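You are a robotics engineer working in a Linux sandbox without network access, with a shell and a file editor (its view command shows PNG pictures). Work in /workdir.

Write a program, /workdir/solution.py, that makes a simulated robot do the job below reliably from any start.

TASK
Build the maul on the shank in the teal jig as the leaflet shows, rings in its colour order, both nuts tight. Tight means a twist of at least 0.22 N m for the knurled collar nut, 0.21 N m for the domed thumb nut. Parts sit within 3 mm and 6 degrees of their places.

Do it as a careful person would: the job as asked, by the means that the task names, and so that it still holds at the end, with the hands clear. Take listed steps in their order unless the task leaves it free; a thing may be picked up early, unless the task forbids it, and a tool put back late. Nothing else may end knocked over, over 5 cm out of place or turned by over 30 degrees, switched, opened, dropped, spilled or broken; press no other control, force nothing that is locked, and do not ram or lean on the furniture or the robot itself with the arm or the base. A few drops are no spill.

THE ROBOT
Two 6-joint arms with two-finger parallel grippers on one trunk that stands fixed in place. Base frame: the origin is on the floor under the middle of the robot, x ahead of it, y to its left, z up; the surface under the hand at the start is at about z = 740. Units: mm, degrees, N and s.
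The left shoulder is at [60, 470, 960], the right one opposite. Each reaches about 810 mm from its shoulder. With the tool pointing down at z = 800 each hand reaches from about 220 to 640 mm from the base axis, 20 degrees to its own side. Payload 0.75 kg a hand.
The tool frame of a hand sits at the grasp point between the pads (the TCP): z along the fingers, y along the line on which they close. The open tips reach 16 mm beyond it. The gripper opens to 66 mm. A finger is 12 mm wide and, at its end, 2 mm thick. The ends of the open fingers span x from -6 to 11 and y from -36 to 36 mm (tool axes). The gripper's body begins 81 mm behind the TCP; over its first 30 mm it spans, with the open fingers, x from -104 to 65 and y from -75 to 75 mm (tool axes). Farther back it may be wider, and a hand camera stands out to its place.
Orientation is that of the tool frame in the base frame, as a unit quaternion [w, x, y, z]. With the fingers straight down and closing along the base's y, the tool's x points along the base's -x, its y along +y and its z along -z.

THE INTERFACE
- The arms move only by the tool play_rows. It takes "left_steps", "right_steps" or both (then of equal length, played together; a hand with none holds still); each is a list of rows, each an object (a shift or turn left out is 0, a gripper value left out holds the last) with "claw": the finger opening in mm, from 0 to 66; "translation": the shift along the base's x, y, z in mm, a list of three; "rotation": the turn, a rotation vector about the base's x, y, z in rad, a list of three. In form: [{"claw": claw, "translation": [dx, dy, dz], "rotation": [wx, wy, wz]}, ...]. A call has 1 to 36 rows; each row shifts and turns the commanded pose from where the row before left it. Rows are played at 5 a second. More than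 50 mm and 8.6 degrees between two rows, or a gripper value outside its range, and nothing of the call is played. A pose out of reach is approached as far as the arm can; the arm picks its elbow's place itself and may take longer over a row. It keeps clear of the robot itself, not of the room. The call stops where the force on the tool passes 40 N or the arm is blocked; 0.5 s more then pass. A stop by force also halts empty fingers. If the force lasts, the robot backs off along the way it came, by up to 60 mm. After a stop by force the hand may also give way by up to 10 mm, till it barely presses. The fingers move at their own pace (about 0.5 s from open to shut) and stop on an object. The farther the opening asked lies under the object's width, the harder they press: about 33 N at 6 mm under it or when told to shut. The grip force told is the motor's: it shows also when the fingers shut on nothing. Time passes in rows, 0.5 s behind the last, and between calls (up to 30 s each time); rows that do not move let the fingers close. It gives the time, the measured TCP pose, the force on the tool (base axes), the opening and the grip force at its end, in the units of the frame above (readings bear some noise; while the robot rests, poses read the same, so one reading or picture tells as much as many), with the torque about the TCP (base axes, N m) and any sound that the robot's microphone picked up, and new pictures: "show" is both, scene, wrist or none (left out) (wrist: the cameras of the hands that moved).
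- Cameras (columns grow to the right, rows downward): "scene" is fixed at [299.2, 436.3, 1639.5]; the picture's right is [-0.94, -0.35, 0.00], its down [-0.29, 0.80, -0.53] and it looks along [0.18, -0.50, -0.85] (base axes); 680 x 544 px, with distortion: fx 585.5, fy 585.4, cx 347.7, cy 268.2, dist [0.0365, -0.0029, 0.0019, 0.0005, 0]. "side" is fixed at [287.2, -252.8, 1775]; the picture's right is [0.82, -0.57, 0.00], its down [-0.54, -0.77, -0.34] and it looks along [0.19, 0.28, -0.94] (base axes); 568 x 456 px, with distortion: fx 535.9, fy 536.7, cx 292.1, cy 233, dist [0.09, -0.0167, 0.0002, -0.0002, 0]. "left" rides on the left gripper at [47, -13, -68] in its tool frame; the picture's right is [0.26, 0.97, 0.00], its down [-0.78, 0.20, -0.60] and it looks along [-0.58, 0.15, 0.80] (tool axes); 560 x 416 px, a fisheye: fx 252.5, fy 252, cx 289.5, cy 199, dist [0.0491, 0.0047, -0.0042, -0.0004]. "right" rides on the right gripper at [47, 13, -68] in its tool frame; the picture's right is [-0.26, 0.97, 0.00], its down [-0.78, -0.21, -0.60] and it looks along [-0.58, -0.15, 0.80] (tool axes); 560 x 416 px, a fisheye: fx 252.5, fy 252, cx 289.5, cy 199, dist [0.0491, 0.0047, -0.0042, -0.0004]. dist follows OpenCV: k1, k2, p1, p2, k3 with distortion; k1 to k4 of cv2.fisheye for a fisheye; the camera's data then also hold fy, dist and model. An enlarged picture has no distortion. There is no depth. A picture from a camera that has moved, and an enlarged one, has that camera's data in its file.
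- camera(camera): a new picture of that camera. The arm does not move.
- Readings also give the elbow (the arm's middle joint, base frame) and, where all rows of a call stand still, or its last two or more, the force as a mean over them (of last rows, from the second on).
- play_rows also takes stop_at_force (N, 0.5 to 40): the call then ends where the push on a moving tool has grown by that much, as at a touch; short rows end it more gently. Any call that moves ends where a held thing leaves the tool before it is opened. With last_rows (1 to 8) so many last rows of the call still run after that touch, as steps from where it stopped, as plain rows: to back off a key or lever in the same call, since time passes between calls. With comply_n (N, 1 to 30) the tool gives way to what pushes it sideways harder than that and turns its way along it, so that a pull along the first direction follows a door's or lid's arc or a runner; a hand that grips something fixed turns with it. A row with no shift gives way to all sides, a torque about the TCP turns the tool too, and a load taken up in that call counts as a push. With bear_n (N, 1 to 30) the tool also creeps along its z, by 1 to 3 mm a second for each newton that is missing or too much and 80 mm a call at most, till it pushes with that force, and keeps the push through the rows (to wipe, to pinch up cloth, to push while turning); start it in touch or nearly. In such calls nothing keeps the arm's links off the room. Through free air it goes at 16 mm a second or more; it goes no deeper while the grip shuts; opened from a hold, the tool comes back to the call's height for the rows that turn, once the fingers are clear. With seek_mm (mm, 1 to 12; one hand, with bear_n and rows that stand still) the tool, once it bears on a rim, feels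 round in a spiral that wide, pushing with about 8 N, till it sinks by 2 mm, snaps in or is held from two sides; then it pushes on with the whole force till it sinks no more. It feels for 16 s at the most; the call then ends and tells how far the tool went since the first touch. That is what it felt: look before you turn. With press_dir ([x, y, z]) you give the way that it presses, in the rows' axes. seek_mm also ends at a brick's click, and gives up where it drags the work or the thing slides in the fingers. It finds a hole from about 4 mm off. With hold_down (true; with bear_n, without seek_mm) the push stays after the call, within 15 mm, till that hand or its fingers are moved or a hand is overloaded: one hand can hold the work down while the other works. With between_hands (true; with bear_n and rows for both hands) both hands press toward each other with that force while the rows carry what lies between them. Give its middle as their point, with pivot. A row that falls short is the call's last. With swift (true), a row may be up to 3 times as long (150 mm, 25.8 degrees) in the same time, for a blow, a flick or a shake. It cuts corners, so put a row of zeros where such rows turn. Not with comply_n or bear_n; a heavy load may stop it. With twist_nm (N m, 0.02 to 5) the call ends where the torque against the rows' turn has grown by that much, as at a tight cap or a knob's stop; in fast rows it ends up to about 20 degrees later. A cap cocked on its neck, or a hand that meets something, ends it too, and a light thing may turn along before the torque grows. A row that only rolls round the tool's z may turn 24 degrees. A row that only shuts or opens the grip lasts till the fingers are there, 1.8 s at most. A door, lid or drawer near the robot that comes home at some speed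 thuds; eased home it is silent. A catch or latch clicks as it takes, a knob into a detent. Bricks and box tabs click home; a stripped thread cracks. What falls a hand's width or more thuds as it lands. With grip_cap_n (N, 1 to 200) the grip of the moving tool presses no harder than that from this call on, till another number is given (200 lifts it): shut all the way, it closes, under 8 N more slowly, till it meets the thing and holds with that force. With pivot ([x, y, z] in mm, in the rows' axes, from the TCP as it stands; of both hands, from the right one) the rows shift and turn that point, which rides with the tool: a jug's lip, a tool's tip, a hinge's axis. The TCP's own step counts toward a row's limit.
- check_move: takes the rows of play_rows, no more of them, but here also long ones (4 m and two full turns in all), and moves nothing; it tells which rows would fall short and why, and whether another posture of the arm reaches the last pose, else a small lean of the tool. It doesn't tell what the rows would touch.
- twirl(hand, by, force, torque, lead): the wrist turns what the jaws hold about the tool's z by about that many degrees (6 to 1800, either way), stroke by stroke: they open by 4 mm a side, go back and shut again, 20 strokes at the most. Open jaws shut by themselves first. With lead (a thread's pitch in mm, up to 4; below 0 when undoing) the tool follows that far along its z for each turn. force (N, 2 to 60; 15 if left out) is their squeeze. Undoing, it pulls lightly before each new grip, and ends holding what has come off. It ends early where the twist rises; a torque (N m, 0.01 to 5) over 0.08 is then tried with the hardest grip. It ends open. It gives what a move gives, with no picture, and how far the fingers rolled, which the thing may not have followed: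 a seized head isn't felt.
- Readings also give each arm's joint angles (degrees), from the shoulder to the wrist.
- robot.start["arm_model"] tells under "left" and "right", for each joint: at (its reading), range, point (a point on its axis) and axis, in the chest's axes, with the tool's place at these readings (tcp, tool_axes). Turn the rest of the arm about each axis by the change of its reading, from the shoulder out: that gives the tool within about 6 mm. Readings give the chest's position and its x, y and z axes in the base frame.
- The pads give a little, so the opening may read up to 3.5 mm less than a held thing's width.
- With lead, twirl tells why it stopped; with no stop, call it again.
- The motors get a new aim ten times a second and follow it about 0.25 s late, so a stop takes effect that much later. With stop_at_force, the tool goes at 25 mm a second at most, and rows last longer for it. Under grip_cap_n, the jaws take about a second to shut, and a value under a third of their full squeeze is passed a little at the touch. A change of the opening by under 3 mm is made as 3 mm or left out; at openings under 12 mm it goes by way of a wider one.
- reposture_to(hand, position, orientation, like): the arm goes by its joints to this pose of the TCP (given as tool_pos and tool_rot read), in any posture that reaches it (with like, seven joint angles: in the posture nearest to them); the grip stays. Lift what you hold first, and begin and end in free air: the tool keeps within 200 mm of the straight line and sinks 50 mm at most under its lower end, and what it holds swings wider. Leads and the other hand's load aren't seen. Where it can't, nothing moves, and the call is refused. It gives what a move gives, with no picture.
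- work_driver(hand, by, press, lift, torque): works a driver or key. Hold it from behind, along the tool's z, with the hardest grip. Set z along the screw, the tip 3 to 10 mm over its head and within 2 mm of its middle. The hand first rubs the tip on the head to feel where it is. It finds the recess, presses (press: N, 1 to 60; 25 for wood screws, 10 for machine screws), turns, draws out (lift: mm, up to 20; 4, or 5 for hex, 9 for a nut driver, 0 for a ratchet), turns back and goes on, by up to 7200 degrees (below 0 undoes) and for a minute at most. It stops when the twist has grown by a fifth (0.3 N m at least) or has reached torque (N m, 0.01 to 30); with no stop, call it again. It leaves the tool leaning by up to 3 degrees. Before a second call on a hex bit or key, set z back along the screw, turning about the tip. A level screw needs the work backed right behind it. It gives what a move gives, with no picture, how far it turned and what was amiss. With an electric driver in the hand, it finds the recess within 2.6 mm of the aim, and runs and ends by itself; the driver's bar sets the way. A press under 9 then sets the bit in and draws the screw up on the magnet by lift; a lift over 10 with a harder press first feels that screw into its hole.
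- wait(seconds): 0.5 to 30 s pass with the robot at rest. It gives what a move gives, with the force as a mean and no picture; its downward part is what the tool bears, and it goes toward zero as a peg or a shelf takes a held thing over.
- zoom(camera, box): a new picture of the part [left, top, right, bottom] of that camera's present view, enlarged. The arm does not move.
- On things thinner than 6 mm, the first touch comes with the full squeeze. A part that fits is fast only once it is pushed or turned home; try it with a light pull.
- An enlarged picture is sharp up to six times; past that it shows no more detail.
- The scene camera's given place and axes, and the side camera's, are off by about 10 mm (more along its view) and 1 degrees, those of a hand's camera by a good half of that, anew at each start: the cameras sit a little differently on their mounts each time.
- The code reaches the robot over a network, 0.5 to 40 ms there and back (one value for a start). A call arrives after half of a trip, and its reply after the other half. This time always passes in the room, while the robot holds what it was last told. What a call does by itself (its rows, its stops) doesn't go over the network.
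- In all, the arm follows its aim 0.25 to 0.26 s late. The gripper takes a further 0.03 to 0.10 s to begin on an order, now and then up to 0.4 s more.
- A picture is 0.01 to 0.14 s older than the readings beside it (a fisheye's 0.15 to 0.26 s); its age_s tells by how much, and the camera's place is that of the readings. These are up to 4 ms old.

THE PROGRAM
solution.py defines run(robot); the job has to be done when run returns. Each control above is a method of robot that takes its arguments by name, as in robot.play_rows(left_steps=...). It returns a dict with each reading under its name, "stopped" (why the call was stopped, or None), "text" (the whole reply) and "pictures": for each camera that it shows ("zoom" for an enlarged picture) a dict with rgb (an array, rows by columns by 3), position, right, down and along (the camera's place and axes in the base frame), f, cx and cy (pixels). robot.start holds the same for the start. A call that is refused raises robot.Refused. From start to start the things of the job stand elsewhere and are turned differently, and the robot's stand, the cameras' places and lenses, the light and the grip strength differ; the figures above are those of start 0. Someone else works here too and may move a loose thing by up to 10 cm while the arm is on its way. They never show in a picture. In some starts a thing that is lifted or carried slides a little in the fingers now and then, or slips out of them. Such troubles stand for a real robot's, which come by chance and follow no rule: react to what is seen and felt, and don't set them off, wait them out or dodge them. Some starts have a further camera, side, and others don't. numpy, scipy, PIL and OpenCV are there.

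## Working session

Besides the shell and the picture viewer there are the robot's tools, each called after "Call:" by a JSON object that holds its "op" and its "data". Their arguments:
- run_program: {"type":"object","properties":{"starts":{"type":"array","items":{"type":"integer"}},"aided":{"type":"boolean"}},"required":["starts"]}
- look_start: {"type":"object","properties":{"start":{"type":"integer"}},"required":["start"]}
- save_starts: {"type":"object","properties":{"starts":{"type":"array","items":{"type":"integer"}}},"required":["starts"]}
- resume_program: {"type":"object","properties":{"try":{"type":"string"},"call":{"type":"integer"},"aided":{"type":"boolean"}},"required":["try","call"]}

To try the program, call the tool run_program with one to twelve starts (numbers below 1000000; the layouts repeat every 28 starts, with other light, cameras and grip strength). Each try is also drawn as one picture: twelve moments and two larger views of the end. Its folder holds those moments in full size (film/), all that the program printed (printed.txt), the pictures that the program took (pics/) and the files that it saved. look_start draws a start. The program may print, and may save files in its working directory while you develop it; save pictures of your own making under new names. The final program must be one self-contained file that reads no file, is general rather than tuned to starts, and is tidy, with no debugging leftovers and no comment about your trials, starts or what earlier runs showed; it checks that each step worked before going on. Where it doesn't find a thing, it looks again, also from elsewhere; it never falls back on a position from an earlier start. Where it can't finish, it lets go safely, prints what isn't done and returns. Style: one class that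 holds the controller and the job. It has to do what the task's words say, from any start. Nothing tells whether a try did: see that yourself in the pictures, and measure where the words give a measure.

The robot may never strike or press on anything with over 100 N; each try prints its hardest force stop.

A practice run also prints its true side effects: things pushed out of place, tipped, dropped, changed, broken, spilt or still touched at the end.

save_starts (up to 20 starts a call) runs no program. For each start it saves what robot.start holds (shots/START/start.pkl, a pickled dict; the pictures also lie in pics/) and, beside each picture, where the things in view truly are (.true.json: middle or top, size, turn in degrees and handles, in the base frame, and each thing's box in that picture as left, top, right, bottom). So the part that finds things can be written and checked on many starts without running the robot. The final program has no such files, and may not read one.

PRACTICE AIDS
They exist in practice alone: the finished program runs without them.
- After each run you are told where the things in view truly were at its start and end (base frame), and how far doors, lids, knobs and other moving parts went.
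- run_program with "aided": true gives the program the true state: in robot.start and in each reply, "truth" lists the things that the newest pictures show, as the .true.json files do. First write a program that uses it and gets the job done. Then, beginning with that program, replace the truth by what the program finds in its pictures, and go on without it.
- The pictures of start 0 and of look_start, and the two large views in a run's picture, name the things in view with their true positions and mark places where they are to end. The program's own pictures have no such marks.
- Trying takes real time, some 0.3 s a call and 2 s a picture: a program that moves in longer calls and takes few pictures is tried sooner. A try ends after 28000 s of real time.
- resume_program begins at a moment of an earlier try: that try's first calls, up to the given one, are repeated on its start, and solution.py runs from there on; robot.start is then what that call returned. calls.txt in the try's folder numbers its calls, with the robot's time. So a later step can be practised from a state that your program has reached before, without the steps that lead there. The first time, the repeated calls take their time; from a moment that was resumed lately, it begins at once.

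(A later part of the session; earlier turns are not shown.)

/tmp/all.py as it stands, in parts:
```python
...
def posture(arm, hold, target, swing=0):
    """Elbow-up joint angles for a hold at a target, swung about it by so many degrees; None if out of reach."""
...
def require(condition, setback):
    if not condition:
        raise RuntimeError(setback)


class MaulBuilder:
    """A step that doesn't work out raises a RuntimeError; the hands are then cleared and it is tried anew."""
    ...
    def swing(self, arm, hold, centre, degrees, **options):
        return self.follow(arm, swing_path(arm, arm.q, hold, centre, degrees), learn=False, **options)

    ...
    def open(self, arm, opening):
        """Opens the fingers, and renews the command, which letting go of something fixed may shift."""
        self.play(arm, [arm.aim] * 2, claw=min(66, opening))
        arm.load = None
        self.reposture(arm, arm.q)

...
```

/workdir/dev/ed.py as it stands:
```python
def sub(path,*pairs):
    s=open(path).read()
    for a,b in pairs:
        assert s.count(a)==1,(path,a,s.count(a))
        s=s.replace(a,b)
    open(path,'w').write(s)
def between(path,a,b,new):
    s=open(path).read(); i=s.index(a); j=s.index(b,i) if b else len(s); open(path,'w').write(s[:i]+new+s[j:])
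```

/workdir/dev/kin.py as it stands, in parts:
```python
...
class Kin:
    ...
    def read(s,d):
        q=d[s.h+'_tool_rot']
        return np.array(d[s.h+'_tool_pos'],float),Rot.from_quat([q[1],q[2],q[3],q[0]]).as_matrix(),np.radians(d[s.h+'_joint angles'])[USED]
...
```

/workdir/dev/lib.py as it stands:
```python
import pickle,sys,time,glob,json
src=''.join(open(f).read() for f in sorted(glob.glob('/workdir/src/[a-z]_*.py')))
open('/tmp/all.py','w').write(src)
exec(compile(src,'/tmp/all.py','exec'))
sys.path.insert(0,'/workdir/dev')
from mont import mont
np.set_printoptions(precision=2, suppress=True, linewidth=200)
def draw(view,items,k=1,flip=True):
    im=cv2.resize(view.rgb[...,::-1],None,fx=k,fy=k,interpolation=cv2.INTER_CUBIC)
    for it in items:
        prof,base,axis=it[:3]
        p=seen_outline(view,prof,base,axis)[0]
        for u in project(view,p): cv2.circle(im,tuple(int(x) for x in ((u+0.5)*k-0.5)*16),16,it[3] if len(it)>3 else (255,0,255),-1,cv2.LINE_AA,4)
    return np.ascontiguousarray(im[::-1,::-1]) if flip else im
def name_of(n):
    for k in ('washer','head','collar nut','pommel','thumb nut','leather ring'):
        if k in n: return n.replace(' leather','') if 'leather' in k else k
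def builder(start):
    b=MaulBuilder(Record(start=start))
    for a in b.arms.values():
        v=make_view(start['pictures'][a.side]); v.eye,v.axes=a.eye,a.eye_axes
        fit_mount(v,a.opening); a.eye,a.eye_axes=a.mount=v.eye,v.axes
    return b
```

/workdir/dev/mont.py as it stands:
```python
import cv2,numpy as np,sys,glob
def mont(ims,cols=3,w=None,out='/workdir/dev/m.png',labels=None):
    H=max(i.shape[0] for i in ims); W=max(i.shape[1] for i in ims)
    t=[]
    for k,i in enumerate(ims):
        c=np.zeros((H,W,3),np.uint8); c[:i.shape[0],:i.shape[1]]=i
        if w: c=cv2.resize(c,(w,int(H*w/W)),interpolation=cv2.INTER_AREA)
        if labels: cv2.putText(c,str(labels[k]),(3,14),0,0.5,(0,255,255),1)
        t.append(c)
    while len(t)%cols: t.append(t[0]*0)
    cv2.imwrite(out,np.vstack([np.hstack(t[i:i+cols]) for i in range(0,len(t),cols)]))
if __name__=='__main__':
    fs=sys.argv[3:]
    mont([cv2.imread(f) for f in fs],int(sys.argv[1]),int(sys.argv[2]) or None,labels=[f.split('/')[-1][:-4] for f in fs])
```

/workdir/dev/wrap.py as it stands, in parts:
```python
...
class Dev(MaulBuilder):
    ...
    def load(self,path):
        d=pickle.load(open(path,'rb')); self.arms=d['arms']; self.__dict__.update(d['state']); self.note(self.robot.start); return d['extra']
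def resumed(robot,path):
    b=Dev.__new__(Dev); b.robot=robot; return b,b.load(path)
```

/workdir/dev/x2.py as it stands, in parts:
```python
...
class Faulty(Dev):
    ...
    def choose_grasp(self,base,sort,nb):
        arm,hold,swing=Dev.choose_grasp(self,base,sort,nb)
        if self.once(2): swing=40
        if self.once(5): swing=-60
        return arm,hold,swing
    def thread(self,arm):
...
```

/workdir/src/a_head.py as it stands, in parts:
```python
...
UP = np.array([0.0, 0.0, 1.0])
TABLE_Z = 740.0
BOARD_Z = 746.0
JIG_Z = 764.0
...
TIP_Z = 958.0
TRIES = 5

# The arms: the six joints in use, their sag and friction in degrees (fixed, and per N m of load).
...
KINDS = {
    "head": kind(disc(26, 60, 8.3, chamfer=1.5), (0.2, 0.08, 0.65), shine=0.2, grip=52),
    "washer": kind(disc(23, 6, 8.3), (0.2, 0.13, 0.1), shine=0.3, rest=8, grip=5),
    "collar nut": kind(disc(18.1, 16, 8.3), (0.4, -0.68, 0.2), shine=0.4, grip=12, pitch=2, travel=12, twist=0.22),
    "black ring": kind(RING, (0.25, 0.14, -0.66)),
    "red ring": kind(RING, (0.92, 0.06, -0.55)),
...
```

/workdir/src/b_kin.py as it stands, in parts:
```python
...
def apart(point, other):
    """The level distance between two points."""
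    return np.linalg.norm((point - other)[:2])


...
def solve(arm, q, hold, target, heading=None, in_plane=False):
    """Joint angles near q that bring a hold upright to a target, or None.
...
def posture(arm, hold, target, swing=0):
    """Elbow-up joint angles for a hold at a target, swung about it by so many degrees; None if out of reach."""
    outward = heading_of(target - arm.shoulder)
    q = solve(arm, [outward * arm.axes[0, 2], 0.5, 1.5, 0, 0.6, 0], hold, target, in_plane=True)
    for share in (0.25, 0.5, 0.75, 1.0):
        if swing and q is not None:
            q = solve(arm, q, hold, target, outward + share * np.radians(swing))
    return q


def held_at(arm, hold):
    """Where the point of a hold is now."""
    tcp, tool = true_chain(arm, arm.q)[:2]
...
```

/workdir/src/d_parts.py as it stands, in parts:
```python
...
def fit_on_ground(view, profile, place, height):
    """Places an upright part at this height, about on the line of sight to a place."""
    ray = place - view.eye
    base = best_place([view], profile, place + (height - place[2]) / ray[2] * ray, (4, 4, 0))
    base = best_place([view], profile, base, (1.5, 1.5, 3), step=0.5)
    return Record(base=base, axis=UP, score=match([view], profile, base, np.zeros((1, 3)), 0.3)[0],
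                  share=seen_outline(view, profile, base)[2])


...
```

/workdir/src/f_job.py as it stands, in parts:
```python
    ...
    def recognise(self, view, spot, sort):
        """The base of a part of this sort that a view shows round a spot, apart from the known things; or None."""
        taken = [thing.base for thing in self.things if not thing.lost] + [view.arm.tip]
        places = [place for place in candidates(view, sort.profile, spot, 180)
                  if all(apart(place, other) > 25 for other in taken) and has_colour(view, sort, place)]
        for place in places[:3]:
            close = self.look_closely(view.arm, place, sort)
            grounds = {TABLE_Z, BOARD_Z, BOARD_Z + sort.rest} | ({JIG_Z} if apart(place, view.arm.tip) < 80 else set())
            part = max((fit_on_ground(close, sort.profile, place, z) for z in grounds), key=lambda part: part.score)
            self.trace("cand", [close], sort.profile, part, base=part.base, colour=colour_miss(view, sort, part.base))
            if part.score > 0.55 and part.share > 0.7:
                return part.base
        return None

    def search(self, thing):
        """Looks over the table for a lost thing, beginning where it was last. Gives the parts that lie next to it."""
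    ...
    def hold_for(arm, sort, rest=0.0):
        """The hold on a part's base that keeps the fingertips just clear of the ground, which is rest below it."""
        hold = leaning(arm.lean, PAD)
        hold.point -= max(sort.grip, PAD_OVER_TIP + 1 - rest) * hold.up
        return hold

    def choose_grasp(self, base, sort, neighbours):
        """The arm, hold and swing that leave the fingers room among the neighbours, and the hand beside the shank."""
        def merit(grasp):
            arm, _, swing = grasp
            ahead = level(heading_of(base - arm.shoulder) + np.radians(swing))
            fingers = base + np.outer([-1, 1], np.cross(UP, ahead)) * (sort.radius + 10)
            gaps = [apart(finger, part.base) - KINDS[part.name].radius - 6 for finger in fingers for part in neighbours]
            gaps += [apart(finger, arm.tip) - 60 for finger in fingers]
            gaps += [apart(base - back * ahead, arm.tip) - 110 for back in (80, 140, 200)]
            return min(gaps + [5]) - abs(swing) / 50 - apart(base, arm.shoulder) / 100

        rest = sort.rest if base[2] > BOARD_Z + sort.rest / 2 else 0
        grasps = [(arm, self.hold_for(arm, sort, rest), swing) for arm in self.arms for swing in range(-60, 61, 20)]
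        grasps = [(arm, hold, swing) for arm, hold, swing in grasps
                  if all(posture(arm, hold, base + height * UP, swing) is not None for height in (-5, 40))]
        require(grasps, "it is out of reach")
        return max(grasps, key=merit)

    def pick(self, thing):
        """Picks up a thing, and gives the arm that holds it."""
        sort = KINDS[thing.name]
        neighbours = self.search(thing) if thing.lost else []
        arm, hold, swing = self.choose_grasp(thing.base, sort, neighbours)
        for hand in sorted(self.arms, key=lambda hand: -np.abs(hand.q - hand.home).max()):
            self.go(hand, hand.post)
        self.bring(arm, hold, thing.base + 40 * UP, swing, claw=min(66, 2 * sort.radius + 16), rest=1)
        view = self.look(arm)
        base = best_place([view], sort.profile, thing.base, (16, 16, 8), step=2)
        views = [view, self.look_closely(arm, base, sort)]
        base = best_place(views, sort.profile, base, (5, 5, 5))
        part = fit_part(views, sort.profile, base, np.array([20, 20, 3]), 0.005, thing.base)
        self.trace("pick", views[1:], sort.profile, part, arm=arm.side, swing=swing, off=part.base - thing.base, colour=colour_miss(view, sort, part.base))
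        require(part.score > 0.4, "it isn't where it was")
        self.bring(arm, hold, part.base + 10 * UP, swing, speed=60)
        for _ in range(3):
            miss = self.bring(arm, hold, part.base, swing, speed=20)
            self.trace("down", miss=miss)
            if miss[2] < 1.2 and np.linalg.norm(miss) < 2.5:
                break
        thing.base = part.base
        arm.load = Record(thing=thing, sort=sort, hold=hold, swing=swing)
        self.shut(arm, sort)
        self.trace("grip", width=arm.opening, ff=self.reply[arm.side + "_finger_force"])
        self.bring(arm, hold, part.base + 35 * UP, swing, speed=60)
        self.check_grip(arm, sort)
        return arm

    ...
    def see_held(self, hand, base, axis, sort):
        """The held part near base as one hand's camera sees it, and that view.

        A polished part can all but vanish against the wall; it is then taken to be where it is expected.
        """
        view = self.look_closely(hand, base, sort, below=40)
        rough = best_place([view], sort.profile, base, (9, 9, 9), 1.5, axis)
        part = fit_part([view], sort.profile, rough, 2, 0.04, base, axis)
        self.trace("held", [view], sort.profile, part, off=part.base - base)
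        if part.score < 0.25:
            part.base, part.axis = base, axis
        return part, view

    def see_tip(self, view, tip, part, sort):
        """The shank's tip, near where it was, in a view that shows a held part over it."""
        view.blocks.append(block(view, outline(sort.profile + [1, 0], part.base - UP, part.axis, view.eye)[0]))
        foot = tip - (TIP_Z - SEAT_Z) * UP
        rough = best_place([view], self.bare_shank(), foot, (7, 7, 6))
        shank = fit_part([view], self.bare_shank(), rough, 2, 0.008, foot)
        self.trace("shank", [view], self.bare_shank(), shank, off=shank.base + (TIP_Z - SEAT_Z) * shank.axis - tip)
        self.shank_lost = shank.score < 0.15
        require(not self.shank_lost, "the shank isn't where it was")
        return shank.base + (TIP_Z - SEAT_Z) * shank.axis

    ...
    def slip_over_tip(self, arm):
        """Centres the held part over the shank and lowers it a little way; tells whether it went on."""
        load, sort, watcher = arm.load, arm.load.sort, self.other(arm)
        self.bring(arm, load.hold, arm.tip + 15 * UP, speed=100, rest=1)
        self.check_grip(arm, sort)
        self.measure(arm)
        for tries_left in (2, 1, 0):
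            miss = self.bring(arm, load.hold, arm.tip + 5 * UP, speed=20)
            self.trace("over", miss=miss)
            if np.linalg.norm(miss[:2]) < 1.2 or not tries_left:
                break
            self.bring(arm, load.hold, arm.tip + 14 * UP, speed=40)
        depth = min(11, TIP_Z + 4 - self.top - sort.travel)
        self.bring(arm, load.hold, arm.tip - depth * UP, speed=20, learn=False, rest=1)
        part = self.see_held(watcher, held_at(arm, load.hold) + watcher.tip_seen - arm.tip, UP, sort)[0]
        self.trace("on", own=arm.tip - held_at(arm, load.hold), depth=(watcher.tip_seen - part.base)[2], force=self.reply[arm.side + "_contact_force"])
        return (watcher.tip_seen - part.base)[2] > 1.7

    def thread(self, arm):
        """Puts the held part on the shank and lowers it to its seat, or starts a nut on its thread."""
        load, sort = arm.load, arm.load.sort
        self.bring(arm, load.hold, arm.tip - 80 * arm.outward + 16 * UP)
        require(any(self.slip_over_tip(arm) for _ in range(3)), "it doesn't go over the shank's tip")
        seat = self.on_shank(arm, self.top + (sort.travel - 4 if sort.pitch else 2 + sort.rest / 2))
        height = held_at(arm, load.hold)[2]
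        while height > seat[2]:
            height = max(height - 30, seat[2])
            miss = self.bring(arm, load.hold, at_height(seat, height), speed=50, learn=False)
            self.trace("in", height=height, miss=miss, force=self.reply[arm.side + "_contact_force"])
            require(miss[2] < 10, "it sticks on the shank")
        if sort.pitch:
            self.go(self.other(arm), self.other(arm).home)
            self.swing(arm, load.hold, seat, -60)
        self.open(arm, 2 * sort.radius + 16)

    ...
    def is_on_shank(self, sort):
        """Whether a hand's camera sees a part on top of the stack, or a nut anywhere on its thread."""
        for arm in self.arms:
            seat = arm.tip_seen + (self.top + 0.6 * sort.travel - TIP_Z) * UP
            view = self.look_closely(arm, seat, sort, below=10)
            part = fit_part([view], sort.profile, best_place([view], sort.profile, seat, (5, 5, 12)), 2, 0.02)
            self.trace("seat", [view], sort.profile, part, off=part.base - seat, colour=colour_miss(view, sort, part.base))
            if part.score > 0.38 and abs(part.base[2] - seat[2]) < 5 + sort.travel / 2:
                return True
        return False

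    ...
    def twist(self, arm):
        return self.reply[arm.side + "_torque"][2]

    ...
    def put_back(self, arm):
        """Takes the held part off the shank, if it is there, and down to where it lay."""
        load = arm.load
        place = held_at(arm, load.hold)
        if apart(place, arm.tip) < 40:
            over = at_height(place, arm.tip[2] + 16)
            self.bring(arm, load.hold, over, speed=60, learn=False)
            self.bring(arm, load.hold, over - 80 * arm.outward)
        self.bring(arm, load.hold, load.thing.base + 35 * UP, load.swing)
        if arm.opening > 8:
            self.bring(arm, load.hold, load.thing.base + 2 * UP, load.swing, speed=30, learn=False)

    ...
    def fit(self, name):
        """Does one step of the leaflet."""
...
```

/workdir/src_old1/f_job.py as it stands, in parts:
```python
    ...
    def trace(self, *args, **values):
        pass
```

```bash
cd /workdir; cat > dev/g2.py <<'E'
exec(open('/workdir/dev/lib.py').read())
d=pickle.load(open('/workdir/runs/023_start11/s2.pkl','rb'))
L,R=d['arms']; print(np.degrees(R.limits).T)
for arm,base in((R,[470,-248,746]),(R,[600,-360,746]),(L,[450,76,746]),(L,[480,260,746]),(L,[620,130,746])):
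    hold=MaulBuilder.hold_for(arm,KINDS['red ring'])
    for sw in (0,20,40,60):
        print(arm.side,base,sw,*[None if (q:=posture(arm,hold,np.array(base)+h*UP,sw)) is None else np.degrees(q).round() for h in (0,40)])
E
python3 dev/g2.py; grep ODD runs/023_start11/trace.txt | head -1; grep -h ODD runs/023_start{16,18,19,20,21,22}/trace.txt | grep -v "torque grew" | cut -c1-200 | head
```

```text
[[-175. -104.    2. -175. -105. -175.]
 [ 175.   70.  178.  175.  126.  175.]]
right [470, -248, 746] 0 [ 29.  30. 120.  -0.  -6.   1.] [ 29.  24. 120.   0.   1.   0.]
right [470, -248, 746] 20 [ 22.  31. 118. -86. -15.  64.] [ 22.  25. 118.  71.  15. -92.]
right [470, -248, 746] 40 [  17.   34.  112. -111.  -29.   68.] [  17.   28.  112.   60.   31. -101.]
right [470, -248, 746] 60 [  15.   38.  103. -127.  -43.   65.] [  15.   32.  103.   49.   46. -109.]
right [600, -360, 746] 0 [12. 40. 99. -0.  6.  0.] [12. 34. 99.  0. 11.  0.]
right [600, -360, 746] 20 [  7.  41.  96.  54.  17. -73.] [  7.  36.  97.  43.  20. -61.]
right [600, -360, 746] 40 [  3.  44.  89.  51.  33. -89.] [  3.  39.  90.  46.  36. -83.]
right [600, -360, 746] 60 [   0.   49.   78.   44.   50. -100.] [  0.  45.  79.  42.  53. -96.]
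left [450, 76, 746] 0 [ 45.  40. 106.   0. -13.  -0.] [ 45.  34. 107.   0.  -8.  -0.]
left [450, 76, 746] 20 [ 52.  41. 103.  72. -22. -52.] [ 52.  35. 104.  86. -21. -66.]
left [450, 76, 746] 40 [ 57.  45.  94. 103. -37. -64.] [ 57.  40.  95. 109. -38. -72.]
left [450, 76, 746] 60 [ 60.  51.  80. 121. -55. -66.] [ 60.  46.  81. 123. -57. -70.]
left [480, 260, 746] 0 [ 26.  32. 126.   0. -26.  -1.] [ 26.  25. 127.  -0. -19.  -0.]
left [480, 260, 746] 20 [ 35.  33. 123.  50. -29. -26.] [ 35.  26. 124.  61. -25. -38.]
left [480, 260, 746] 40 [ 41.  36. 115.  88. -38. -43.] [ 41.  30. 116.  96. -38. -52.]
left [480, 260, 746] 60 [ 44.  41. 103. 113. -51. -50.] [ 44.  35. 104. 117. -53. -56.]
left [620, 130, 746] 0 [31. 53. 76.  0.  3. -0.] [31. 48. 77.  0.  7.  0.]
left [620, 130, 746] 20 [ 37.  55.  72. -61.  19.  78.] [ 37.  50.  73. -53.  21.  69.]
left [620, 130, 746] 40 [ 41.  61.  59. -55.  40.  87.] [ 41.  56.  60. -52.  42.  83.]
left [620, 130, 746] 60 None None
364 ODD text=right hand out of reach, approached as far as the arm can: row 11 (row 11: joint 4, 6 at its end (1 is at the shoulder); short by 2.0 mm and 7.0 degrees)
163 ODD text=stopped in row 5 (right hand): the held thing left the tool; the commanded pose is now the measured one
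996 ODD text=stopped in row 4 (right hand): the held thing left the tool; the commanded pose is now the measured one
```

```bash
cd /workdir; cat > /tmp/edit4.py <<'E'
import sys; sys.path.insert(0,'/workdir/dev')
from ed import sub, between
J='/workdir/src/f_job.py'
sub('/workdir/src/b_kin.py',
('''    """Elbow-up joint angles for a hold at a target, swung about it by so many degrees; None if out of reach."""
''','''    """Elbow-up joint angles for a hold at a target, swung about it by so many degrees; None if out of reach.

    A swung wrist is always bent the same way, so that it never has to flip between two nearby postures.
    """
'''),
('''            q = solve(arm, q, hold, target, outward + share * np.radians(swing))
    return q
''','''            q = solve(arm, q, hold, target, outward + share * np.radians(swing))
    if swing and q is not None and q[4] < 0:
        flipped = np.r_[q[:3], q[3] - np.pi * np.sign(q[3]), -q[4], q[5] - np.pi * np.sign(q[5])]
        return solve(arm, flipped, hold, target, outward + np.radians(swing))
    return q
'''))
sub('/workdir/src/d_parts.py',
("base, (1.5, 1.5, 3), step=0.5)","base, (1, 1, 0), step=0.25)"))
sub(J,
('''            grounds = {TABLE_Z, BOARD_Z, BOARD_Z + sort.rest} | ({JIG_Z} if apart(place, view.arm.tip) < 80 else set())
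''','''            grounds = [BOARD_Z] + [JIG_Z] * int(apart(place, view.arm.tip) < 80)
'''),
('''        """The arm, hold and swing that leave the fingers room among the neighbours, and the hand beside the shank."""''',
 '''        """The arm and the swing that leave the fingers room among the neighbours, and the hand beside the shank."""'''),
("            arm, _, swing = grasp\n","            arm, swing = grasp\n"),
('''        rest = sort.rest if base[2] > BOARD_Z + sort.rest / 2 else 0
        grasps = [(arm, self.hold_for(arm, sort, rest), swing) for arm in self.arms for swing in range(-60, 61, 20)]
        grasps = [(arm, hold, swing) for arm, hold, swing in grasps
                  if all(posture(arm, hold, base + height * UP, swing) is not None for height in (-5, 40))]
''','''        grasps = [(arm, swing) for arm in self.arms for swing in range(-60, 61, 20)
                  if all(posture(arm, self.hold_for(arm, sort), base + z * UP, swing) is not None for z in (-10, 40))]
'''),
('''        arm, hold, swing = self.choose_grasp(thing.base, sort, neighbours)
''','''        arm, swing = self.choose_grasp(thing.base, sort, neighbours)
        hold = self.hold_for(arm, sort)
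'''),
('''        require(part.score > 0.4, "it isn't where it was")
''','''        require(part.score > 0.4, "it isn't where it was")
        if part.base[2] > BOARD_Z + sort.rest / 2:
            hold = self.hold_for(arm, sort, sort.rest)
'''))
E
python3 /tmp/edit4.py; python3 dev/g2.py | awk '$5!=0' | cut -c1-110; for s in 18 21 22; do echo == $s; grep -A7 "SETBACK" runs/023_start$s/trace.txt | grep -E "SETBACK|seat|cand|pick" | sed 's/ share=1 / /; s/tilt=\[[^]]*\]//' | cut -c1-110; grep -A1 " cand " runs/023_start$s/trace.txt | tail -2| cut -c1-100; done; python3 - <<'E'
import glob,re,numpy as np,collections
S=collections.defaultdict(list)
for f in sorted(glob.glob('/workdir/runs/023_*/trace.txt')):
    if 'start11' in f: continue
    for l in open(f):
        w=l.split()
        if len(w)<2: continue
        if w[1]=='==': name=' '.join(w[2:]); name='ring' if 'ring' in name else name
        if w[1] in('grip','on'): k=0
        if w[1] in('held','shank','seat'):
            off=np.array(re.search(r'off=\[(.*?)\]',l)[1].split(),float); sc=float(re.search(r'score=(\S+)',l)[1])
            S[name,w[1]+str(k if w[1]!='seat' else '')].append((sc,np.linalg.norm(off[:2]),abs(off[2]))); k+=1
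        if w[1]=='tight' and 'thumb' in name: print(f[18:25],l.strip())
for k,v in sorted(S.items()): v=np.array(v); print(k,len(v),'min score',v[:,0].min(),'max xy %.1f z %.1f'%(v[:,1].max(),v[:,2].max()))
E
```

```text
[[-175. -104.    2. -175. -105. -175.]
 [ 175.   70.  178.  175.  126.  175.]]
right [470, -248, 746] 20 [  22.   31.  118.   94.   15. -116.] [ 22.  25. 118.  71.  15. -92.]
right [470, -248, 746] 40 [  17.   34.  112.   69.   28. -112.] [  17.   28.  112.   60.   31. -101.]
right [470, -248, 746] 60 [  15.   38.  103.   53.   42. -115.] [  15.   32.  103.   49.   46. -109.]
right [600, -360, 746] 20 [  7.  41.  96.  54.  17. -73.] [  7.  36.  97.  43.  20. -61.]
right [600, -360, 746] 40 [  3.  44.  89.  51.  33. -89.] [  3.  39.  90.  46.  36. -83.]
right [600, -360, 746] 60 [   0.   49.   78.   44.   50. -100.] [  0.  45.  79.  42.  53. -96.]
left [450, 76, 746] 20 [  52.   41.  103. -108.   19.  128.] [ 52.  35. 104. -94.  18. 114.]
left [450, 76, 746] 40 [ 57.  45.  94. -77.  34. 116.] [ 57.  40.  95. -71.  35. 108.]
left [450, 76, 746] 60 [ 60.  51.  80. -59.  52. 114.] [ 60.  46.  81. -57.  54. 110.]
left [480, 260, 746] 20 [  35.   33.  123. -130.   26.  154.] [  35.   26.  124. -119.   22.  142.]
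left [480, 260, 746] 40 [ 41.  36. 115. -92.  35. 137.] [ 41.  30. 116. -84.  35. 128.]
left [480, 260, 746] 60 [ 44.  41. 103. -67.  48. 130.] [ 44.  35. 104. -63.  50. 124.]
left [620, 130, 746] 20 [ 37.  55.  72. -61.  19.  78.] [ 37.  50.  73. -53.  21.  69.]
left [620, 130, 746] 40 [ 41.  61.  59. -55.  40.  87.] [ 41.  56.  60. -52.  42.  83.]
left [620, 130, 746] 60 None None
== 18
163 SETBACK why=stopped in row 5 (right hand): the held thing left the tool; the commanded pose is now the mea
167 seat off=[5.47 -4.02 1.57] colour=3.51 score=0.07  #1
167 seat off=[1.11 2.40 8.25] colour=3.62 score=0.13  #2
167 seat off=[5.36 -2.59 2.12] colour=3.45 score=0.09  #3
167 seat off=[2.71 3.22 7.11] colour=3.61 score=0.14  #4
175 cand base=[550.88 -226.04 747] colour=1.03 score=0.72  #6
187 pick arm=right swing=0 off=[-0.83 -0.44 -0.65] colour=1.34 score=0.78  #7
900 SETBACK why=it isn't where it was
905 seat off=[1.35 -0.90 -11.09] colour=6.20 score=0.57  #90
905 seat off=[0.80 0.65 -10.97] colour=5.18 score=0.57  #91
905 seat off=[1.20 -0.69 -11.31] colour=6.30 score=0.56  #92
905 seat off=[0.86 0.69 -10.99] colour=5.18 score=0.56  #93
912 cand base=[605.26 77.99 746.50] colour=0.68 score=0.70  #95
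924 pick arm=left swing=0 off=[0.48 0.24 0.77] colour=1.28 score=0.69  #96
996 SETBACK why=stopped in row 4 (right hand): the held thing left the tool; the commanded pose is now the mea
1002 seat off=[-4.77 2.83 -6.17] colour=4.16 score=0.15  #111
1002 seat off=[-2.47 2.94 -7.97] colour=4.94 score=0.15  #112
1002 seat off=[-4.29 3.98 -6.08] colour=4.15 score=0.17  #113
1002 seat off=[0.65 -4.02 -7.97] colour=4.87 score=0.13  #114
1010 cand base=[506.25 -387.59 743.50] colour=0.57 score=0.67  #116
1023 pick arm=right swing=0 off=[-2.13 0.93 3.68] colour=1.43 score=0.65  #117
1010 cand base=[506.25 -387.59 743.50] colour=0.57 score=0.67 share=1 tilt=[0 0] #116
1023 pick arm=right swing=0 off=[-2.13 0.93 3.68] colour=1.43 score=0.65 share=1 tilt=[0.02 -0.04] #
== 21
678 SETBACK why=it isn't where it was
684 seat off=[0.27 0.02 -10.21] colour=6.41 score=0.52  #43
684 seat off=[1.04 0.40 -10.65] colour=5.61 score=0.54  #44
684 seat off=[0.55 -0.03 -10.53] colour=6.16 score=0.52  #45
684 seat off=[1.06 0.40 -10.67] colour=5.69 score=0.54  #46
687 pick arm=left swing=0 off=[0.16 0.31 0] colour=2.17 score=0.56  #47
756 cand base=[500.61 129.45 745] colour=0.34 score=0.71 share=1 tilt=[0 0] #62
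767 pick arm=left swing=0 off=[0.06 -0.45 1.48] colour=2.15 score=0.53 share=1 tilt=[-0.02 0.01] #63
== 22
884 SETBACK why=it isn't where it was
889 seat off=[4.09 -4.83 -10.98] colour=3.82 score=0.27  #85
889 seat off=[5.37 3.97 -11.07] colour=3.65 score=0.29  #86
889 seat off=[4.69 -4.57 -11.64] colour=3.71 score=0.35  #87
889 seat off=[4.16 3.41 -11.67] colour=4 score=0.35  #88
896 cand base=[555.03 -294.89 744] colour=0.10 score=0.73  #90
908 pick arm=right swing=0 off=[-1.49 -1.40 2.59] colour=0.11 score=0.71  #91
896 cand base=[555.03 -294.89 744] colour=0.10 score=0.73 share=1 tilt=[0 0] #90
908 pick arm=right swing=0 off=[-1.49 -1.40 2.59] colour=0.11 score=0.71 share=1 tilt=[-0.07 -0.02] 
start16 1233 tight twists=[0.22 0.17 0.12 0.05 0.17 0.25 0.28 0.24 0.26 0.22 0.21 0.17 0.24 0.17]
start16 1258 tight twists=[0.27 0.25 0.21 0.16 0.17 0.09 0.06 0.14 0.14 0.26 0.31 0.26 0.25 0.24]
start18 1351 tight twists=[0.18 0.15 0.30 0.18 0.39 0.37 0.41]
start18 1368 tight twists=[0.27 0.25 0.17 0.10 0.20 0.25 0.35 0.37 0.51]
start19 1269 tight twists=[0.25 0.33 0.28 0.25 0.24 0.17 0.17 0.11 0.07 0.27 0.33 0.32 0.45]
start19 1293 tight twists=[0.21 0.26 0.28 0.27 0.34 0.32 0.32 0.30 0.29 0.23 0.19 0.16 0.19 0.29]
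start20 1236 tight twists=[0.09 0.26 0.28 0.30 0.27 0.38 0.28 0.25 0.26 0.25 0.25 0.26 0.22 0.19]
start20 1260 tight twists=[0.23 0.27 0.26 0.20 0.07 0.11 0.30 0.34 0.38 0.38 0.38 0.30 0.32 0.28]
start21 1271 tight twists=[0.16 0.22 0.19 0.13 0.14 0.12 0.07 0.12 0.17 0.26 0.32 0.31 0.29 0.34]
start21 1295 tight twists=[0.13 0.24 0.29 0.29 0.33 0.29 0.29 0.24 0.21 0.18 0.17 0 0.10 0.24]
start22 1276 tight twists=[0.19 0.26 0.24 0.16 0.15 0.13 0.02 0.16 0.27 0.35 0.32 0.28 0.30 0.28]
start22 1300 tight twists=[0.33 0.34 0.29 0.25 0.22 0.19 0.18 0.09 0.13 0.10 0.18 0.32 0.36 0.35]
('collar nut', 'held0') 6 min score 0.7 max xy 1.1 z 1.2
('collar nut', 'held1') 6 min score 0.54 max xy 2.7 z 0.5
('collar nut', 'held4') 6 min score 0.57 max xy 0.7 z 0.2
('collar nut', 'seat') 6 min score 0.64 max xy 4.7 z 5.9
('collar nut', 'shank2') 6 min score 0.48 max xy 2.6 z 0.7
('collar nut', 'shank3') 6 min score 0.54 max xy 2.7 z 0.4
('head', 'held0') 6 min score 0.59 max xy 1.6 z 1.7
('head', 'held1') 6 min score 0.47 max xy 3.1 z 4.7
('head', 'held4') 6 min score 0.51 max xy 2.2 z 0.7
('head', 'seat') 10 min score 0.07 max xy 6.8 z 8.2
('head', 'shank2') 6 min score 0.4 max xy 3.6 z 0.6
('head', 'shank3') 6 min score 0.5 max xy 1.8 z 0.8
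('pommel', 'held0') 6 min score 0.62 max xy 1.8 z 1.1
('pommel', 'held1') 6 min score 0.38 max xy 0.6 z 0.9
('pommel', 'held4') 6 min score 0.36 max xy 0.5 z 0.7
('pommel', 'seat') 10 min score 0.27 max xy 6.7 z 11.7
('pommel', 'shank2') 6 min score 0.5 max xy 3.4 z 4.8
('pommel', 'shank3') 6 min score 0.44 max xy 0.8 z 0.8
('ring', 'held0') 55 min score 0.43 max xy 3.3 z 1.4
('ring', 'held1') 55 min score 0.59 max xy 5.4 z 3.5
('ring', 'held4') 55 min score 0.6 max xy 0.7 z 0.9
('ring', 'seat') 63 min score 0.46 max xy 3.4 z 11.6
('ring', 'shank2') 55 min score 0.4 max xy 3.6 z 4.7
('ring', 'shank3') 55 min score 0.45 max xy 5.9 z 5.8
('thumb nut', 'held0') 7 min score 0.55 max xy 1.0 z 1.1
('thumb nut', 'held1') 7 min score 0.62 max xy 1.8 z 0.6
('thumb nut', 'held4') 7 min score 0.6 max xy 0.6 z 0.5
('thumb nut', 'seat') 10 min score 0.13 max xy 5.9 z 8.0
('thumb nut', 'shank2') 7 min score 0.46 max xy 0.9 z 0.5
('thumb nut', 'shank3') 7 min score 0.46 max xy 1.6 z 0.6
('washer', 'held0') 6 min score 0.46 max xy 1.6 z 1.7
('washer', 'held1') 6 min score 0.51 max xy 4.4 z 0.8
('washer', 'held4') 6 min score 0.45 max xy 0.5 z 0.2
('washer', 'seat') 6 min score 0.43 max xy 1.7 z 1.1
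('washer', 'shank2') 6 min score 0.42 max xy 1.5 z 0.5
('washer', 'shank3') 6 min score 0.49 max xy 3.2 z 0.9
```

```bash
cd /workdir; cat > /tmp/edit5.py <<'E'
import sys; sys.path.insert(0,'/workdir/dev')
from ed import sub, between
J='/workdir/src/f_job.py'
sub(J,("foot, (7, 7, 6))","foot, (9, 9, 8))"),("base, sort, below=40)","base, sort, below=44)"),
("arm.tip + 15 * UP, speed=100","arm.tip + HOVER * UP, speed=100"),
("arm.tip - 80 * arm.outward + 16 * UP","arm.tip - 80 * arm.outward + HOVER * UP"),
("arm.tip[2] + 16)","arm.tip[2] + HOVER)"),
("seat, (5, 5, 12))","seat, (6, 6, 12))"),("part.score > 0.38 and abs","part.score > 0.33 and abs"))
sub('/workdir/src/a_head.py',("TRIES = 5\n","HOVER = 18.0\nTRIES = 5\n"))
E
python3 /tmp/edit5.py; grep -E "saved s13|grip" runs/023_start16/trace.txt | tail -3; grep -h " grip " runs/023_*/trace.txt runs/021_*/trace.txt | awk '{print $4}' | sed 's/ff=//' | sort -n | awk '{a[NR]=$1} END {print a[1],a[int(NR/4)],a[int(NR/2)],a[NR]}'; t=$(grep "saved s13" runs/023_start16/trace.txt | sed 's/.*time=//; s/0$//'); grep -E " ${t%.*}\.[0-9] s" runs/023_start16/calls.txt
cat > dev/x3.py <<'E'
class Stop(Exception): pass
def run(robot):
    b,_=resumed(robot,'/workdir/runs/023_start16/s13.pkl')
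    sort=KINDS['thumb nut']; R=b.regrip; n=[0]; keep={}
    def yaw(): return [t['yaw'] for t in b.reply.get('truth',[]) if 'thumb' in t['name']]
    def regrip(arm,hold,base,sort,swing,force):
        n[0]+=1
        if n[0]==17: keep.update(arm=arm,hold=hold,base=base); raise Stop()
        return R(arm,hold,base,sort,swing,force)
    b.regrip=regrip
    try:
        try: b.fit('thumb nut')
        except Stop: pass
        arm,hold,base=keep['arm'],keep['hold'],keep['base']
        def stroke(a,z,step,tag):
            nonlocal base
            base=R(arm,hold,base,sort,a,200); out=[]
            for s in np.arange(a+step,z+step/2,step):
                b.swing(arm,hold,base,s); out.append(f'{b.twist(arm):.2f}@{yaw()}')
            b.trace(tag,v=' '.join(out).replace('.0]','').replace('[',''))
        b.open(arm,42); out=[]
        for s in range(21,-22,-3):
            b.swing(arm,hold,base,s); out.append(b.twist(arm))
        b.trace('XOPEN',v=out)
        for i in range(6): stroke(21,-21,-3,'XSLOW')
        for i in range(5): stroke(60,-60,-40,'XFAST')
        for i in range(3): stroke(-21,21,3,'XUNDO')
    except Exception as e:
        print('FAILED',repr(e)); b.trace('CRASH',tb=traceback.format_exc())
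E
grep -c " nut " runs/023_start16/trace.txt; awk '$1>950' runs/023_start16/trace.txt | grep -E " (nut|tight) " | awk '{printf "%s:%s ", $2,$5}'; dev/mk x3
```

```text
878 grip width=34.70 ff=25.10
898 saved s13 time=898.50
907 grip width=27.30 ff=25.50
24.40 26.80 30.30 33.50
501 898.5 s play_rows
502 898.5 s zoom
42
nut:955.88] nut:955.01] nut:954.24] nut:953.19] nut:953.88] nut:952.93] nut:952.97] nut:951.85] nut:951.20] nut:951.19] nut:950.49] nut:950.19] nut:949.15] nut:949.36] nut:948.36] nut:947.98] nut:947.34] nut:947.17] nut:947.26] tight:0.12 nut:946.98] tight:0.21 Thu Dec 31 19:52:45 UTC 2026
```

```bash
cd /workdir; sed -i 's/n\[0\]==17/n[0]==18/' dev/x3.py; dev/mk x3
```

```text
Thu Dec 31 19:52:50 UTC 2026
```

Call:
{"op": "resume_program", "data": {"try": "runs/023_start16", "call": 502, "aided": true}}

```text
start 16: the program ran to its end; ended at 898 s after 0 calls; force stops 0; side effects: none; picture: runs/024_start16/film.png
truly, at the start (base frame, mm): maul head middle [592.0, -302.0, 776.0], turned 72.0 degrees; steel head washer middle [552.0, -424.0, 757.0], turned 72.0 degrees; black leather ring middle [562.0, 127.0, 751.0], turned 94.0 degrees; red leather ring middle [487.0, 252.0, 751.0], turned 94.0 degrees; brown leather ring middle [623.0, 197.0, 751.0], turned 94.0 degrees; beige leather ring middle [502.0, 57.0, 751.0], turned 94.0 degrees; brown leather ring middle [552.0, 257.0, 751.0], turned 94.0 degrees; beige leather ring middle [628.0, 132.0, 751.0], turned 94.0 degrees; brown leather ring middle [497.0, 122.0, 751.0], turned 94.0 degrees; red leather ring middle [567.0, 62.0, 751.0], turned 94.0 degrees; black leather ring middle [618.0, 262.0, 751.0], turned 94.0 degrees; pommel ring middle [478.0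, -328.0, 750.0], turned 72.0 degrees; knurled collar nut middle [501.0, -260.0, 754.0], turned 72.0 degrees; domed thumb nut middle [456.0, -395.0, 756.0], turned 72.0 degrees; maul shank middle [515.0, -80.0, 856.0], turned -90.0 degrees; maul jig middle [515.0, -80.0, 752.0], turned -90.0 degrees
truly, at the end (base frame, mm): maul head middle [515.0, -80.0, 795.0], turned 94.0 degrees; steel head washer middle [515.0, -80.0, 828.0], turned 102.0 degrees; black leather ring middle [515.0, -80.0, 852.0], turned 83.0 degrees; red leather ring middle [515.0, -80.0, 862.0], turned 77.0 degrees; brown leather ring middle [515.0, -80.0, 872.0], turned 74.0 degrees; beige leather ring middle [515.0, -80.0, 882.0], turned 91.0 degrees; brown leather ring middle [515.0, -80.0, 892.0], turned 71.0 degrees; beige leather ring middle [515.0, -80.0, 902.0], turned 78.0 degrees; brown leather ring middle [515.0, -80.0, 912.0], turned 88.0 degrees; red leather ring middle [515.0, -80.0, 922.0], turned 88.0 degrees; black leather ring middle [515.0, -80.0, 932.0], turned 68.0 degrees; pommel ring middle [515.0, -80.0, 941.0], turned 89.0 degrees; knurled collar nut middle [515.0, -80.0, 839.0], turned 80.0 degrees; domed thumb nut middle [456.0, -395.0, 756.0], turned 72.0 degrees; maul shank middle [515.0, -80.0, 856.0], turned -91.0 degrees; blue leather ring middle [492.0, 187.0, 751.0], turned 94.0 degrees
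FAILED AttributeError("Can't get local object 'run.<locals>.regrip'")
```

```bash
cd /workdir; sed -i 's/^    b.regrip=regrip/    b.regrip=regrip; b.save=lambda *a: None/' dev/x3.py; grep -n "b.regrip=" dev/x3.py; dev/mk x3
```

```text
10:    b.regrip=regrip; b.save=lambda *a: None
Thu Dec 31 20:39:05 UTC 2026
```

Call:
{"op": "resume_program", "data": {"try": "runs/023_start16", "call": 502, "aided": true}}

```text
start 16: the program ran to its end; ended at 1505 s after 371 calls; force stops 0; side effects: maul nut is still touched; picture: runs/025_start16/film.png
truly, at the start (base frame, mm): maul head middle [592.0, -302.0, 776.0], turned 72.0 degrees; steel head washer middle [552.0, -424.0, 757.0], turned 72.0 degrees; black leather ring middle [562.0, 127.0, 751.0], turned 94.0 degrees; red leather ring middle [487.0, 252.0, 751.0], turned 94.0 degrees; brown leather ring middle [623.0, 197.0, 751.0], turned 94.0 degrees; beige leather ring middle [502.0, 57.0, 751.0], turned 94.0 degrees; brown leather ring middle [552.0, 257.0, 751.0], turned 94.0 degrees; beige leather ring middle [628.0, 132.0, 751.0], turned 94.0 degrees; brown leather ring middle [497.0, 122.0, 751.0], turned 94.0 degrees; red leather ring middle [567.0, 62.0, 751.0], turned 94.0 degrees; black leather ring middle [618.0, 262.0, 751.0], turned 94.0 degrees; pommel ring middle [478.0, -328.0, 750.0], turned 72.0 degrees; knurled collar nut middle [501.0, -260.0, 754.0], turned 72.0 degrees; domed thumb nut middle [456.0, -395.0, 756.0], turned 72.0 degrees; maul shank middle [515.0, -80.0, 856.0], turned -90.0 degrees; maul jig middle [515.0, -80.0, 752.0], turned -90.0 degrees
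truly, at the end (base frame, mm): maul head middle [515.0, -80.0, 795.0], turned 97.0 degrees; steel head washer middle [515.0, -80.0, 828.0], turned 104.0 degrees; black leather ring middle [515.0, -80.0, 852.0], turned 82.0 degrees; red leather ring middle [515.0, -80.0, 862.0], turned 74.0 degrees; brown leather ring middle [515.0, -80.0, 872.0], turned 70.0 degrees; beige leather ring middle [515.0, -80.0, 882.0], turned 84.0 degrees; brown leather ring middle [515.0, -80.0, 892.0], turned 61.0 degrees; beige leather ring middle [515.0, -80.0, 902.0], turned 66.0 degrees; brown leather ring middle [515.0, -80.0, 912.0], turned 74.0 degrees; red leather ring middle [515.0, -80.0, 922.0], turned 72.0 degrees; black leather ring middle [515.0, -80.0, 932.0], turned 51.0 degrees; pommel ring middle [515.0, -80.0, 941.0], turned 70.0 degrees; knurled collar nut middle [515.0, -80.0, 839.0], turned 82.0 degrees; domed thumb nut middle [515.0, -80.0, 956.0], turned 102.0 degrees; maul shank middle [515.0, -80.0, 856.0], turned -88.0 degrees; maul jig middle [515.0, -80.0, 752.0], turned -90.0 degrees
```

```bash
cd /workdir; grep -E " (X[A-Z]+|ODD|CRASH) " runs/025_start16/trace.txt | cut -c1-220
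```

```text
898 ODD text=5.94 times; it has an f, cx and cy of its own
1212 XOPEN v=[-0.05 0.06 0.03 0.04 0.02 0.01 -0.01 0.03 -0.01 0.02 -0.01 0.02 0.03 -0.01 -0.01]
1237 XSLOW v=0.11@173 0.07@170 0.05@167 0.06@163 0.06@160 0.06@157 0.06@155 0.05@151 0.08@148 0.05@145 0.04@142 0.10@139 0.11@136 0.10@133
1261 XSLOW v=0.15@132 0.11@129 0.12@126 0.09@124 0.04@121 0.07@118 0.09@115 0.08@112 0.11@109 0.15@106 0.19@104 0.21@101 0.15@99 0.27@96
1286 XSLOW v=0.16@96 0.09@96 0.17@96 0.22@95 0.19@93 0.32@92 0.28@90 0.23@87 0.22@86 0.18@85 0.23@85 0.21@84 0.23@84 0.13@83
1310 XSLOW v=0.21@83 0.23@82 0.24@82 0.21@81 0.12@81 0.11@81 0@81 0.13@81 0.26@81 0.33@80 0.31@79 0.36@78 0.28@77 0.26@77
1335 XSLOW v=0.32@76 0.33@76 0.34@75 0.30@74 0.24@74 0.22@74 0.17@73 0.09@73 0.07@74 0.12@74 0.26@73 0.37@73 0.41@72 0.31@71
1359 XSLOW v=0.17@71 0.27@71 0.28@71 0.37@70 0.43@69 0.17@69 0.26@69 0.18@69 0.08@69 0.09@69 0.05@69 0.13@69 0.29@68 0.37@68
1373 XFAST v=0.17@68 0.34@67 0.35@67
1388 XFAST v=0.22@66 0.25@66 0.37@66
1403 XFAST v=0.22@65 0.26@65 0.35@65
1417 XFAST v=0.28@64 0.17@64 0.40@64
1432 XFAST v=0.20@63 0.14@63 0.41@63
1456 XUNDO v=-0.07@65 -0.31@67 -0.30@68 -0.32@69 -0.22@70 -0.27@70 -0.18@71 -0.20@71 -0.12@71 -0.12@72 -0.07@72 -0.20@72 -0.28@72 -0.39@73
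1481 XUNDO v=-0.11@73 -0.08@73 -0.18@74 -0.28@75 -0.25@76 -0.29@77 -0.37@78 -0.25@78 -0.18@79 -0.13@80 -0.21@80 -0.16@81 -0.16@81 -0.10@81
1505 XUNDO v=-0.12@82 -0.18@82 -0.10@82 -0.09@83 -0.02@83 -0.19@83 -0.25@84 -0.29@85 -0.20@87 -0.28@89 -0.26@92 -0.22@95 -0.20@99 -0.20@102
```

```bash
cd /workdir; sed -i 's/arm,hold,swing=Dev.choose_grasp/arm,swing=Dev.choose_grasp/; s/return arm,hold,swing/return arm,swing/' dev/x2.py; dev/mk x2
```

```text
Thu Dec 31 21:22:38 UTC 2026
```

Call:
{"op": "run_program", "data": {"starts": [11,23]}}

```text
start 11: the program ran to its end; ended at 1545 s after 873 calls; force stops 0; side effects: none; picture: runs/026_start11/film.png
truly, at the start (base frame, mm): maul head middle [570.0, -236.0, 776.0], turned 104.0 degrees; steel head washer middle [600.0, -361.0, 757.0], turned 104.0 degrees; black leather ring middle [525.0, 133.0, 751.0], turned 84.0 degrees; red leather ring middle [473.0, 270.0, 751.0], turned 84.0 degrees; brown leather ring middle [597.0, 191.0, 751.0], turned 84.0 degrees; beige leather ring middle [452.0, 76.0, 751.0], turned 84.0 degrees; brown leather ring middle [539.0, 263.0, 751.0], turned 84.0 degrees; beige leather ring middle [590.0, 126.0, 751.0], turned 84.0 degrees; brown leather ring middle [459.0, 141.0, 751.0], turned 84.0 degrees; red leather ring middle [518.0, 69.0, 751.0], turned 84.0 degrees; black leather ring middle [604.0, 256.0, 751.0], turned 84.0 degrees; pommel ring middle [487.0, -318.0, 750.0], turned 104.0 degrees; knurled collar nut middle [470.0, -248.0, 754.0], turned 104.0 degrees; domed thumb nut middle [503.0, -386.0, 756.0], turned 104.0 degrees; maul shank middle [515.0, -80.0, 856.0], turned -90.0 degrees; blue leather ring middle [466.0, 205.0, 751.0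], turned 84.0 degrees
truly, at the end (base frame, mm): maul head middle [515.0, -80.0, 795.0], turned 117.0 degrees; steel head washer middle [515.0, -80.0, 828.0], turned 130.0 degrees; black leather ring middle [515.0, -80.0, 852.0], turned 66.0 degrees; red leather ring middle [515.0, -80.0, 862.0], turned 54.0 degrees; brown leather ring middle [515.0, -80.0, 872.0], turned 113.0 degrees; beige leather ring middle [515.0, -80.0, 902.0], turned 138.0 degrees; brown leather ring middle [515.0, -80.0, 892.0], turned 46.0 degrees; beige leather ring middle [515.0, -80.0, 882.0], turned 56.0 degrees; brown leather ring middle [515.0, -80.0, 912.0], turned 59.0 degrees; red leather ring middle [515.0, -80.0, 922.0], turned 59.0 degrees; black leather ring middle [515.0, -80.0, 932.0], turned 36.0 degrees; pommel ring middle [515.0, -80.0, 941.0], turned 104.0 degrees; knurled collar nut middle [515.0, -80.0, 839.0], turned 66.0 degrees; domed thumb nut middle [515.0, -80.0, 956.0], turned 123.0 degrees; blue leather ring middle [468.0, 205.0, 751.0], turned 84.0 degrees; maul parts board middle [536.0, -306.0, 748.0], turned -76.0 degrees
Setback with the washer: stopped in row 7 (right hand): the held thing left the tool; the commanded pose is now the measured one
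Setback with the washer: the shank isn't where it was
The collar nut is tight: it bears a twist of 0.43 N m.
Setback with the black ring: let fall
Setback with the beige ring: let fall
Setback with the black ring: the shank isn't where it was
The thumb nut is tight: it bears a twist of 0.31 N m.
The maul is built.

start 23: the program ran to its end; ended at 1289 s after 703 calls; force stops 0; side effects: none; picture: runs/026_start23/film.png
truly, at the start (base frame, mm): maul head middle [578.0, -257.0, 776.0], turned 91.0 degrees; steel head washer middle [580.0, -385.0, 757.0], turned 91.0 degrees; black leather ring middle [526.0, 134.0, 751.0], turned 107.0 degrees; red leather ring middle [425.0, 240.0, 751.0], turned 107.0 degrees; brown leather ring middle [570.0, 215.0, 751.0], turned 107.0 degrees; beige leather ring middle [481.0, 53.0, 751.0], turned 107.0 degrees; brown leather ring middle [488.0, 259.0, 751.0], turned 107.0 degrees; beige leather ring middle [589.0, 153.0, 751.0], turned 107.0 degrees; brown leather ring middle [463.0, 115.0, 751.0], turned 107.0 degrees; red leather ring middle [544.0, 72.0, 751.0], turned 107.0 degrees; black leather ring middle [552.0, 278.0, 751.0], turned 107.0 degrees; pommel ring middle [479.0, -318.0, 750.0], turned 91.0 degrees; knurled collar nut middle [478.0, -246.0, 754.0], turned 91.0 degrees; domed thumb nut middle [480.0, -388.0, 756.0], turned 91.0 degrees; maul shank middle [515.0, -80.0, 856.0], turned -90.0 degrees; blue leather ring middle [444.0, 178.0, 751.0], turned 107.0 degrees
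truly, at the end (base frame, mm): maul head middle [515.0, -80.0, 795.0], turned 107.0 degrees; steel head washer middle [515.0, -80.0, 828.0], turned 119.0 degrees; black leather ring middle [515.0, -80.0, 852.0], turned 81.0 degrees; red leather ring middle [515.0, -80.0, 862.0], turned 79.0 degrees; brown leather ring middle [515.0, -80.0, 872.0], turned 71.0 degrees; beige leather ring middle [515.0, -80.0, 902.0], turned 81.0 degrees; brown leather ring middle [515.0, -80.0, 892.0], turned 66.0 degrees; beige leather ring middle [515.0, -80.0, 882.0], turned 73.0 degrees; brown leather ring middle [515.0, -80.0, 912.0], turned 74.0 degrees; red leather ring middle [515.0, -80.0, 922.0], turned 72.0 degrees; black leather ring middle [515.0, -80.0, 932.0], turned 51.0 degrees; pommel ring middle [515.0, -80.0, 941.0], turned 85.0 degrees; knurled collar nut middle [515.0, -80.0, 839.0], turned 97.0 degrees; domed thumb nut middle [515.0, -80.0, 956.0], turned 99.0 degrees; blue leather ring middle [444.0, 178.0, 751.0], turned 107.0 degrees; green leather ring middle [507.0, 196.0, 751.0], turned 107.0 degrees
The collar nut is tight: it bears a twist of 0.44 N m.
The thumb nut is tight: it bears a twist of 0.33 N m.
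The maul is built.
```

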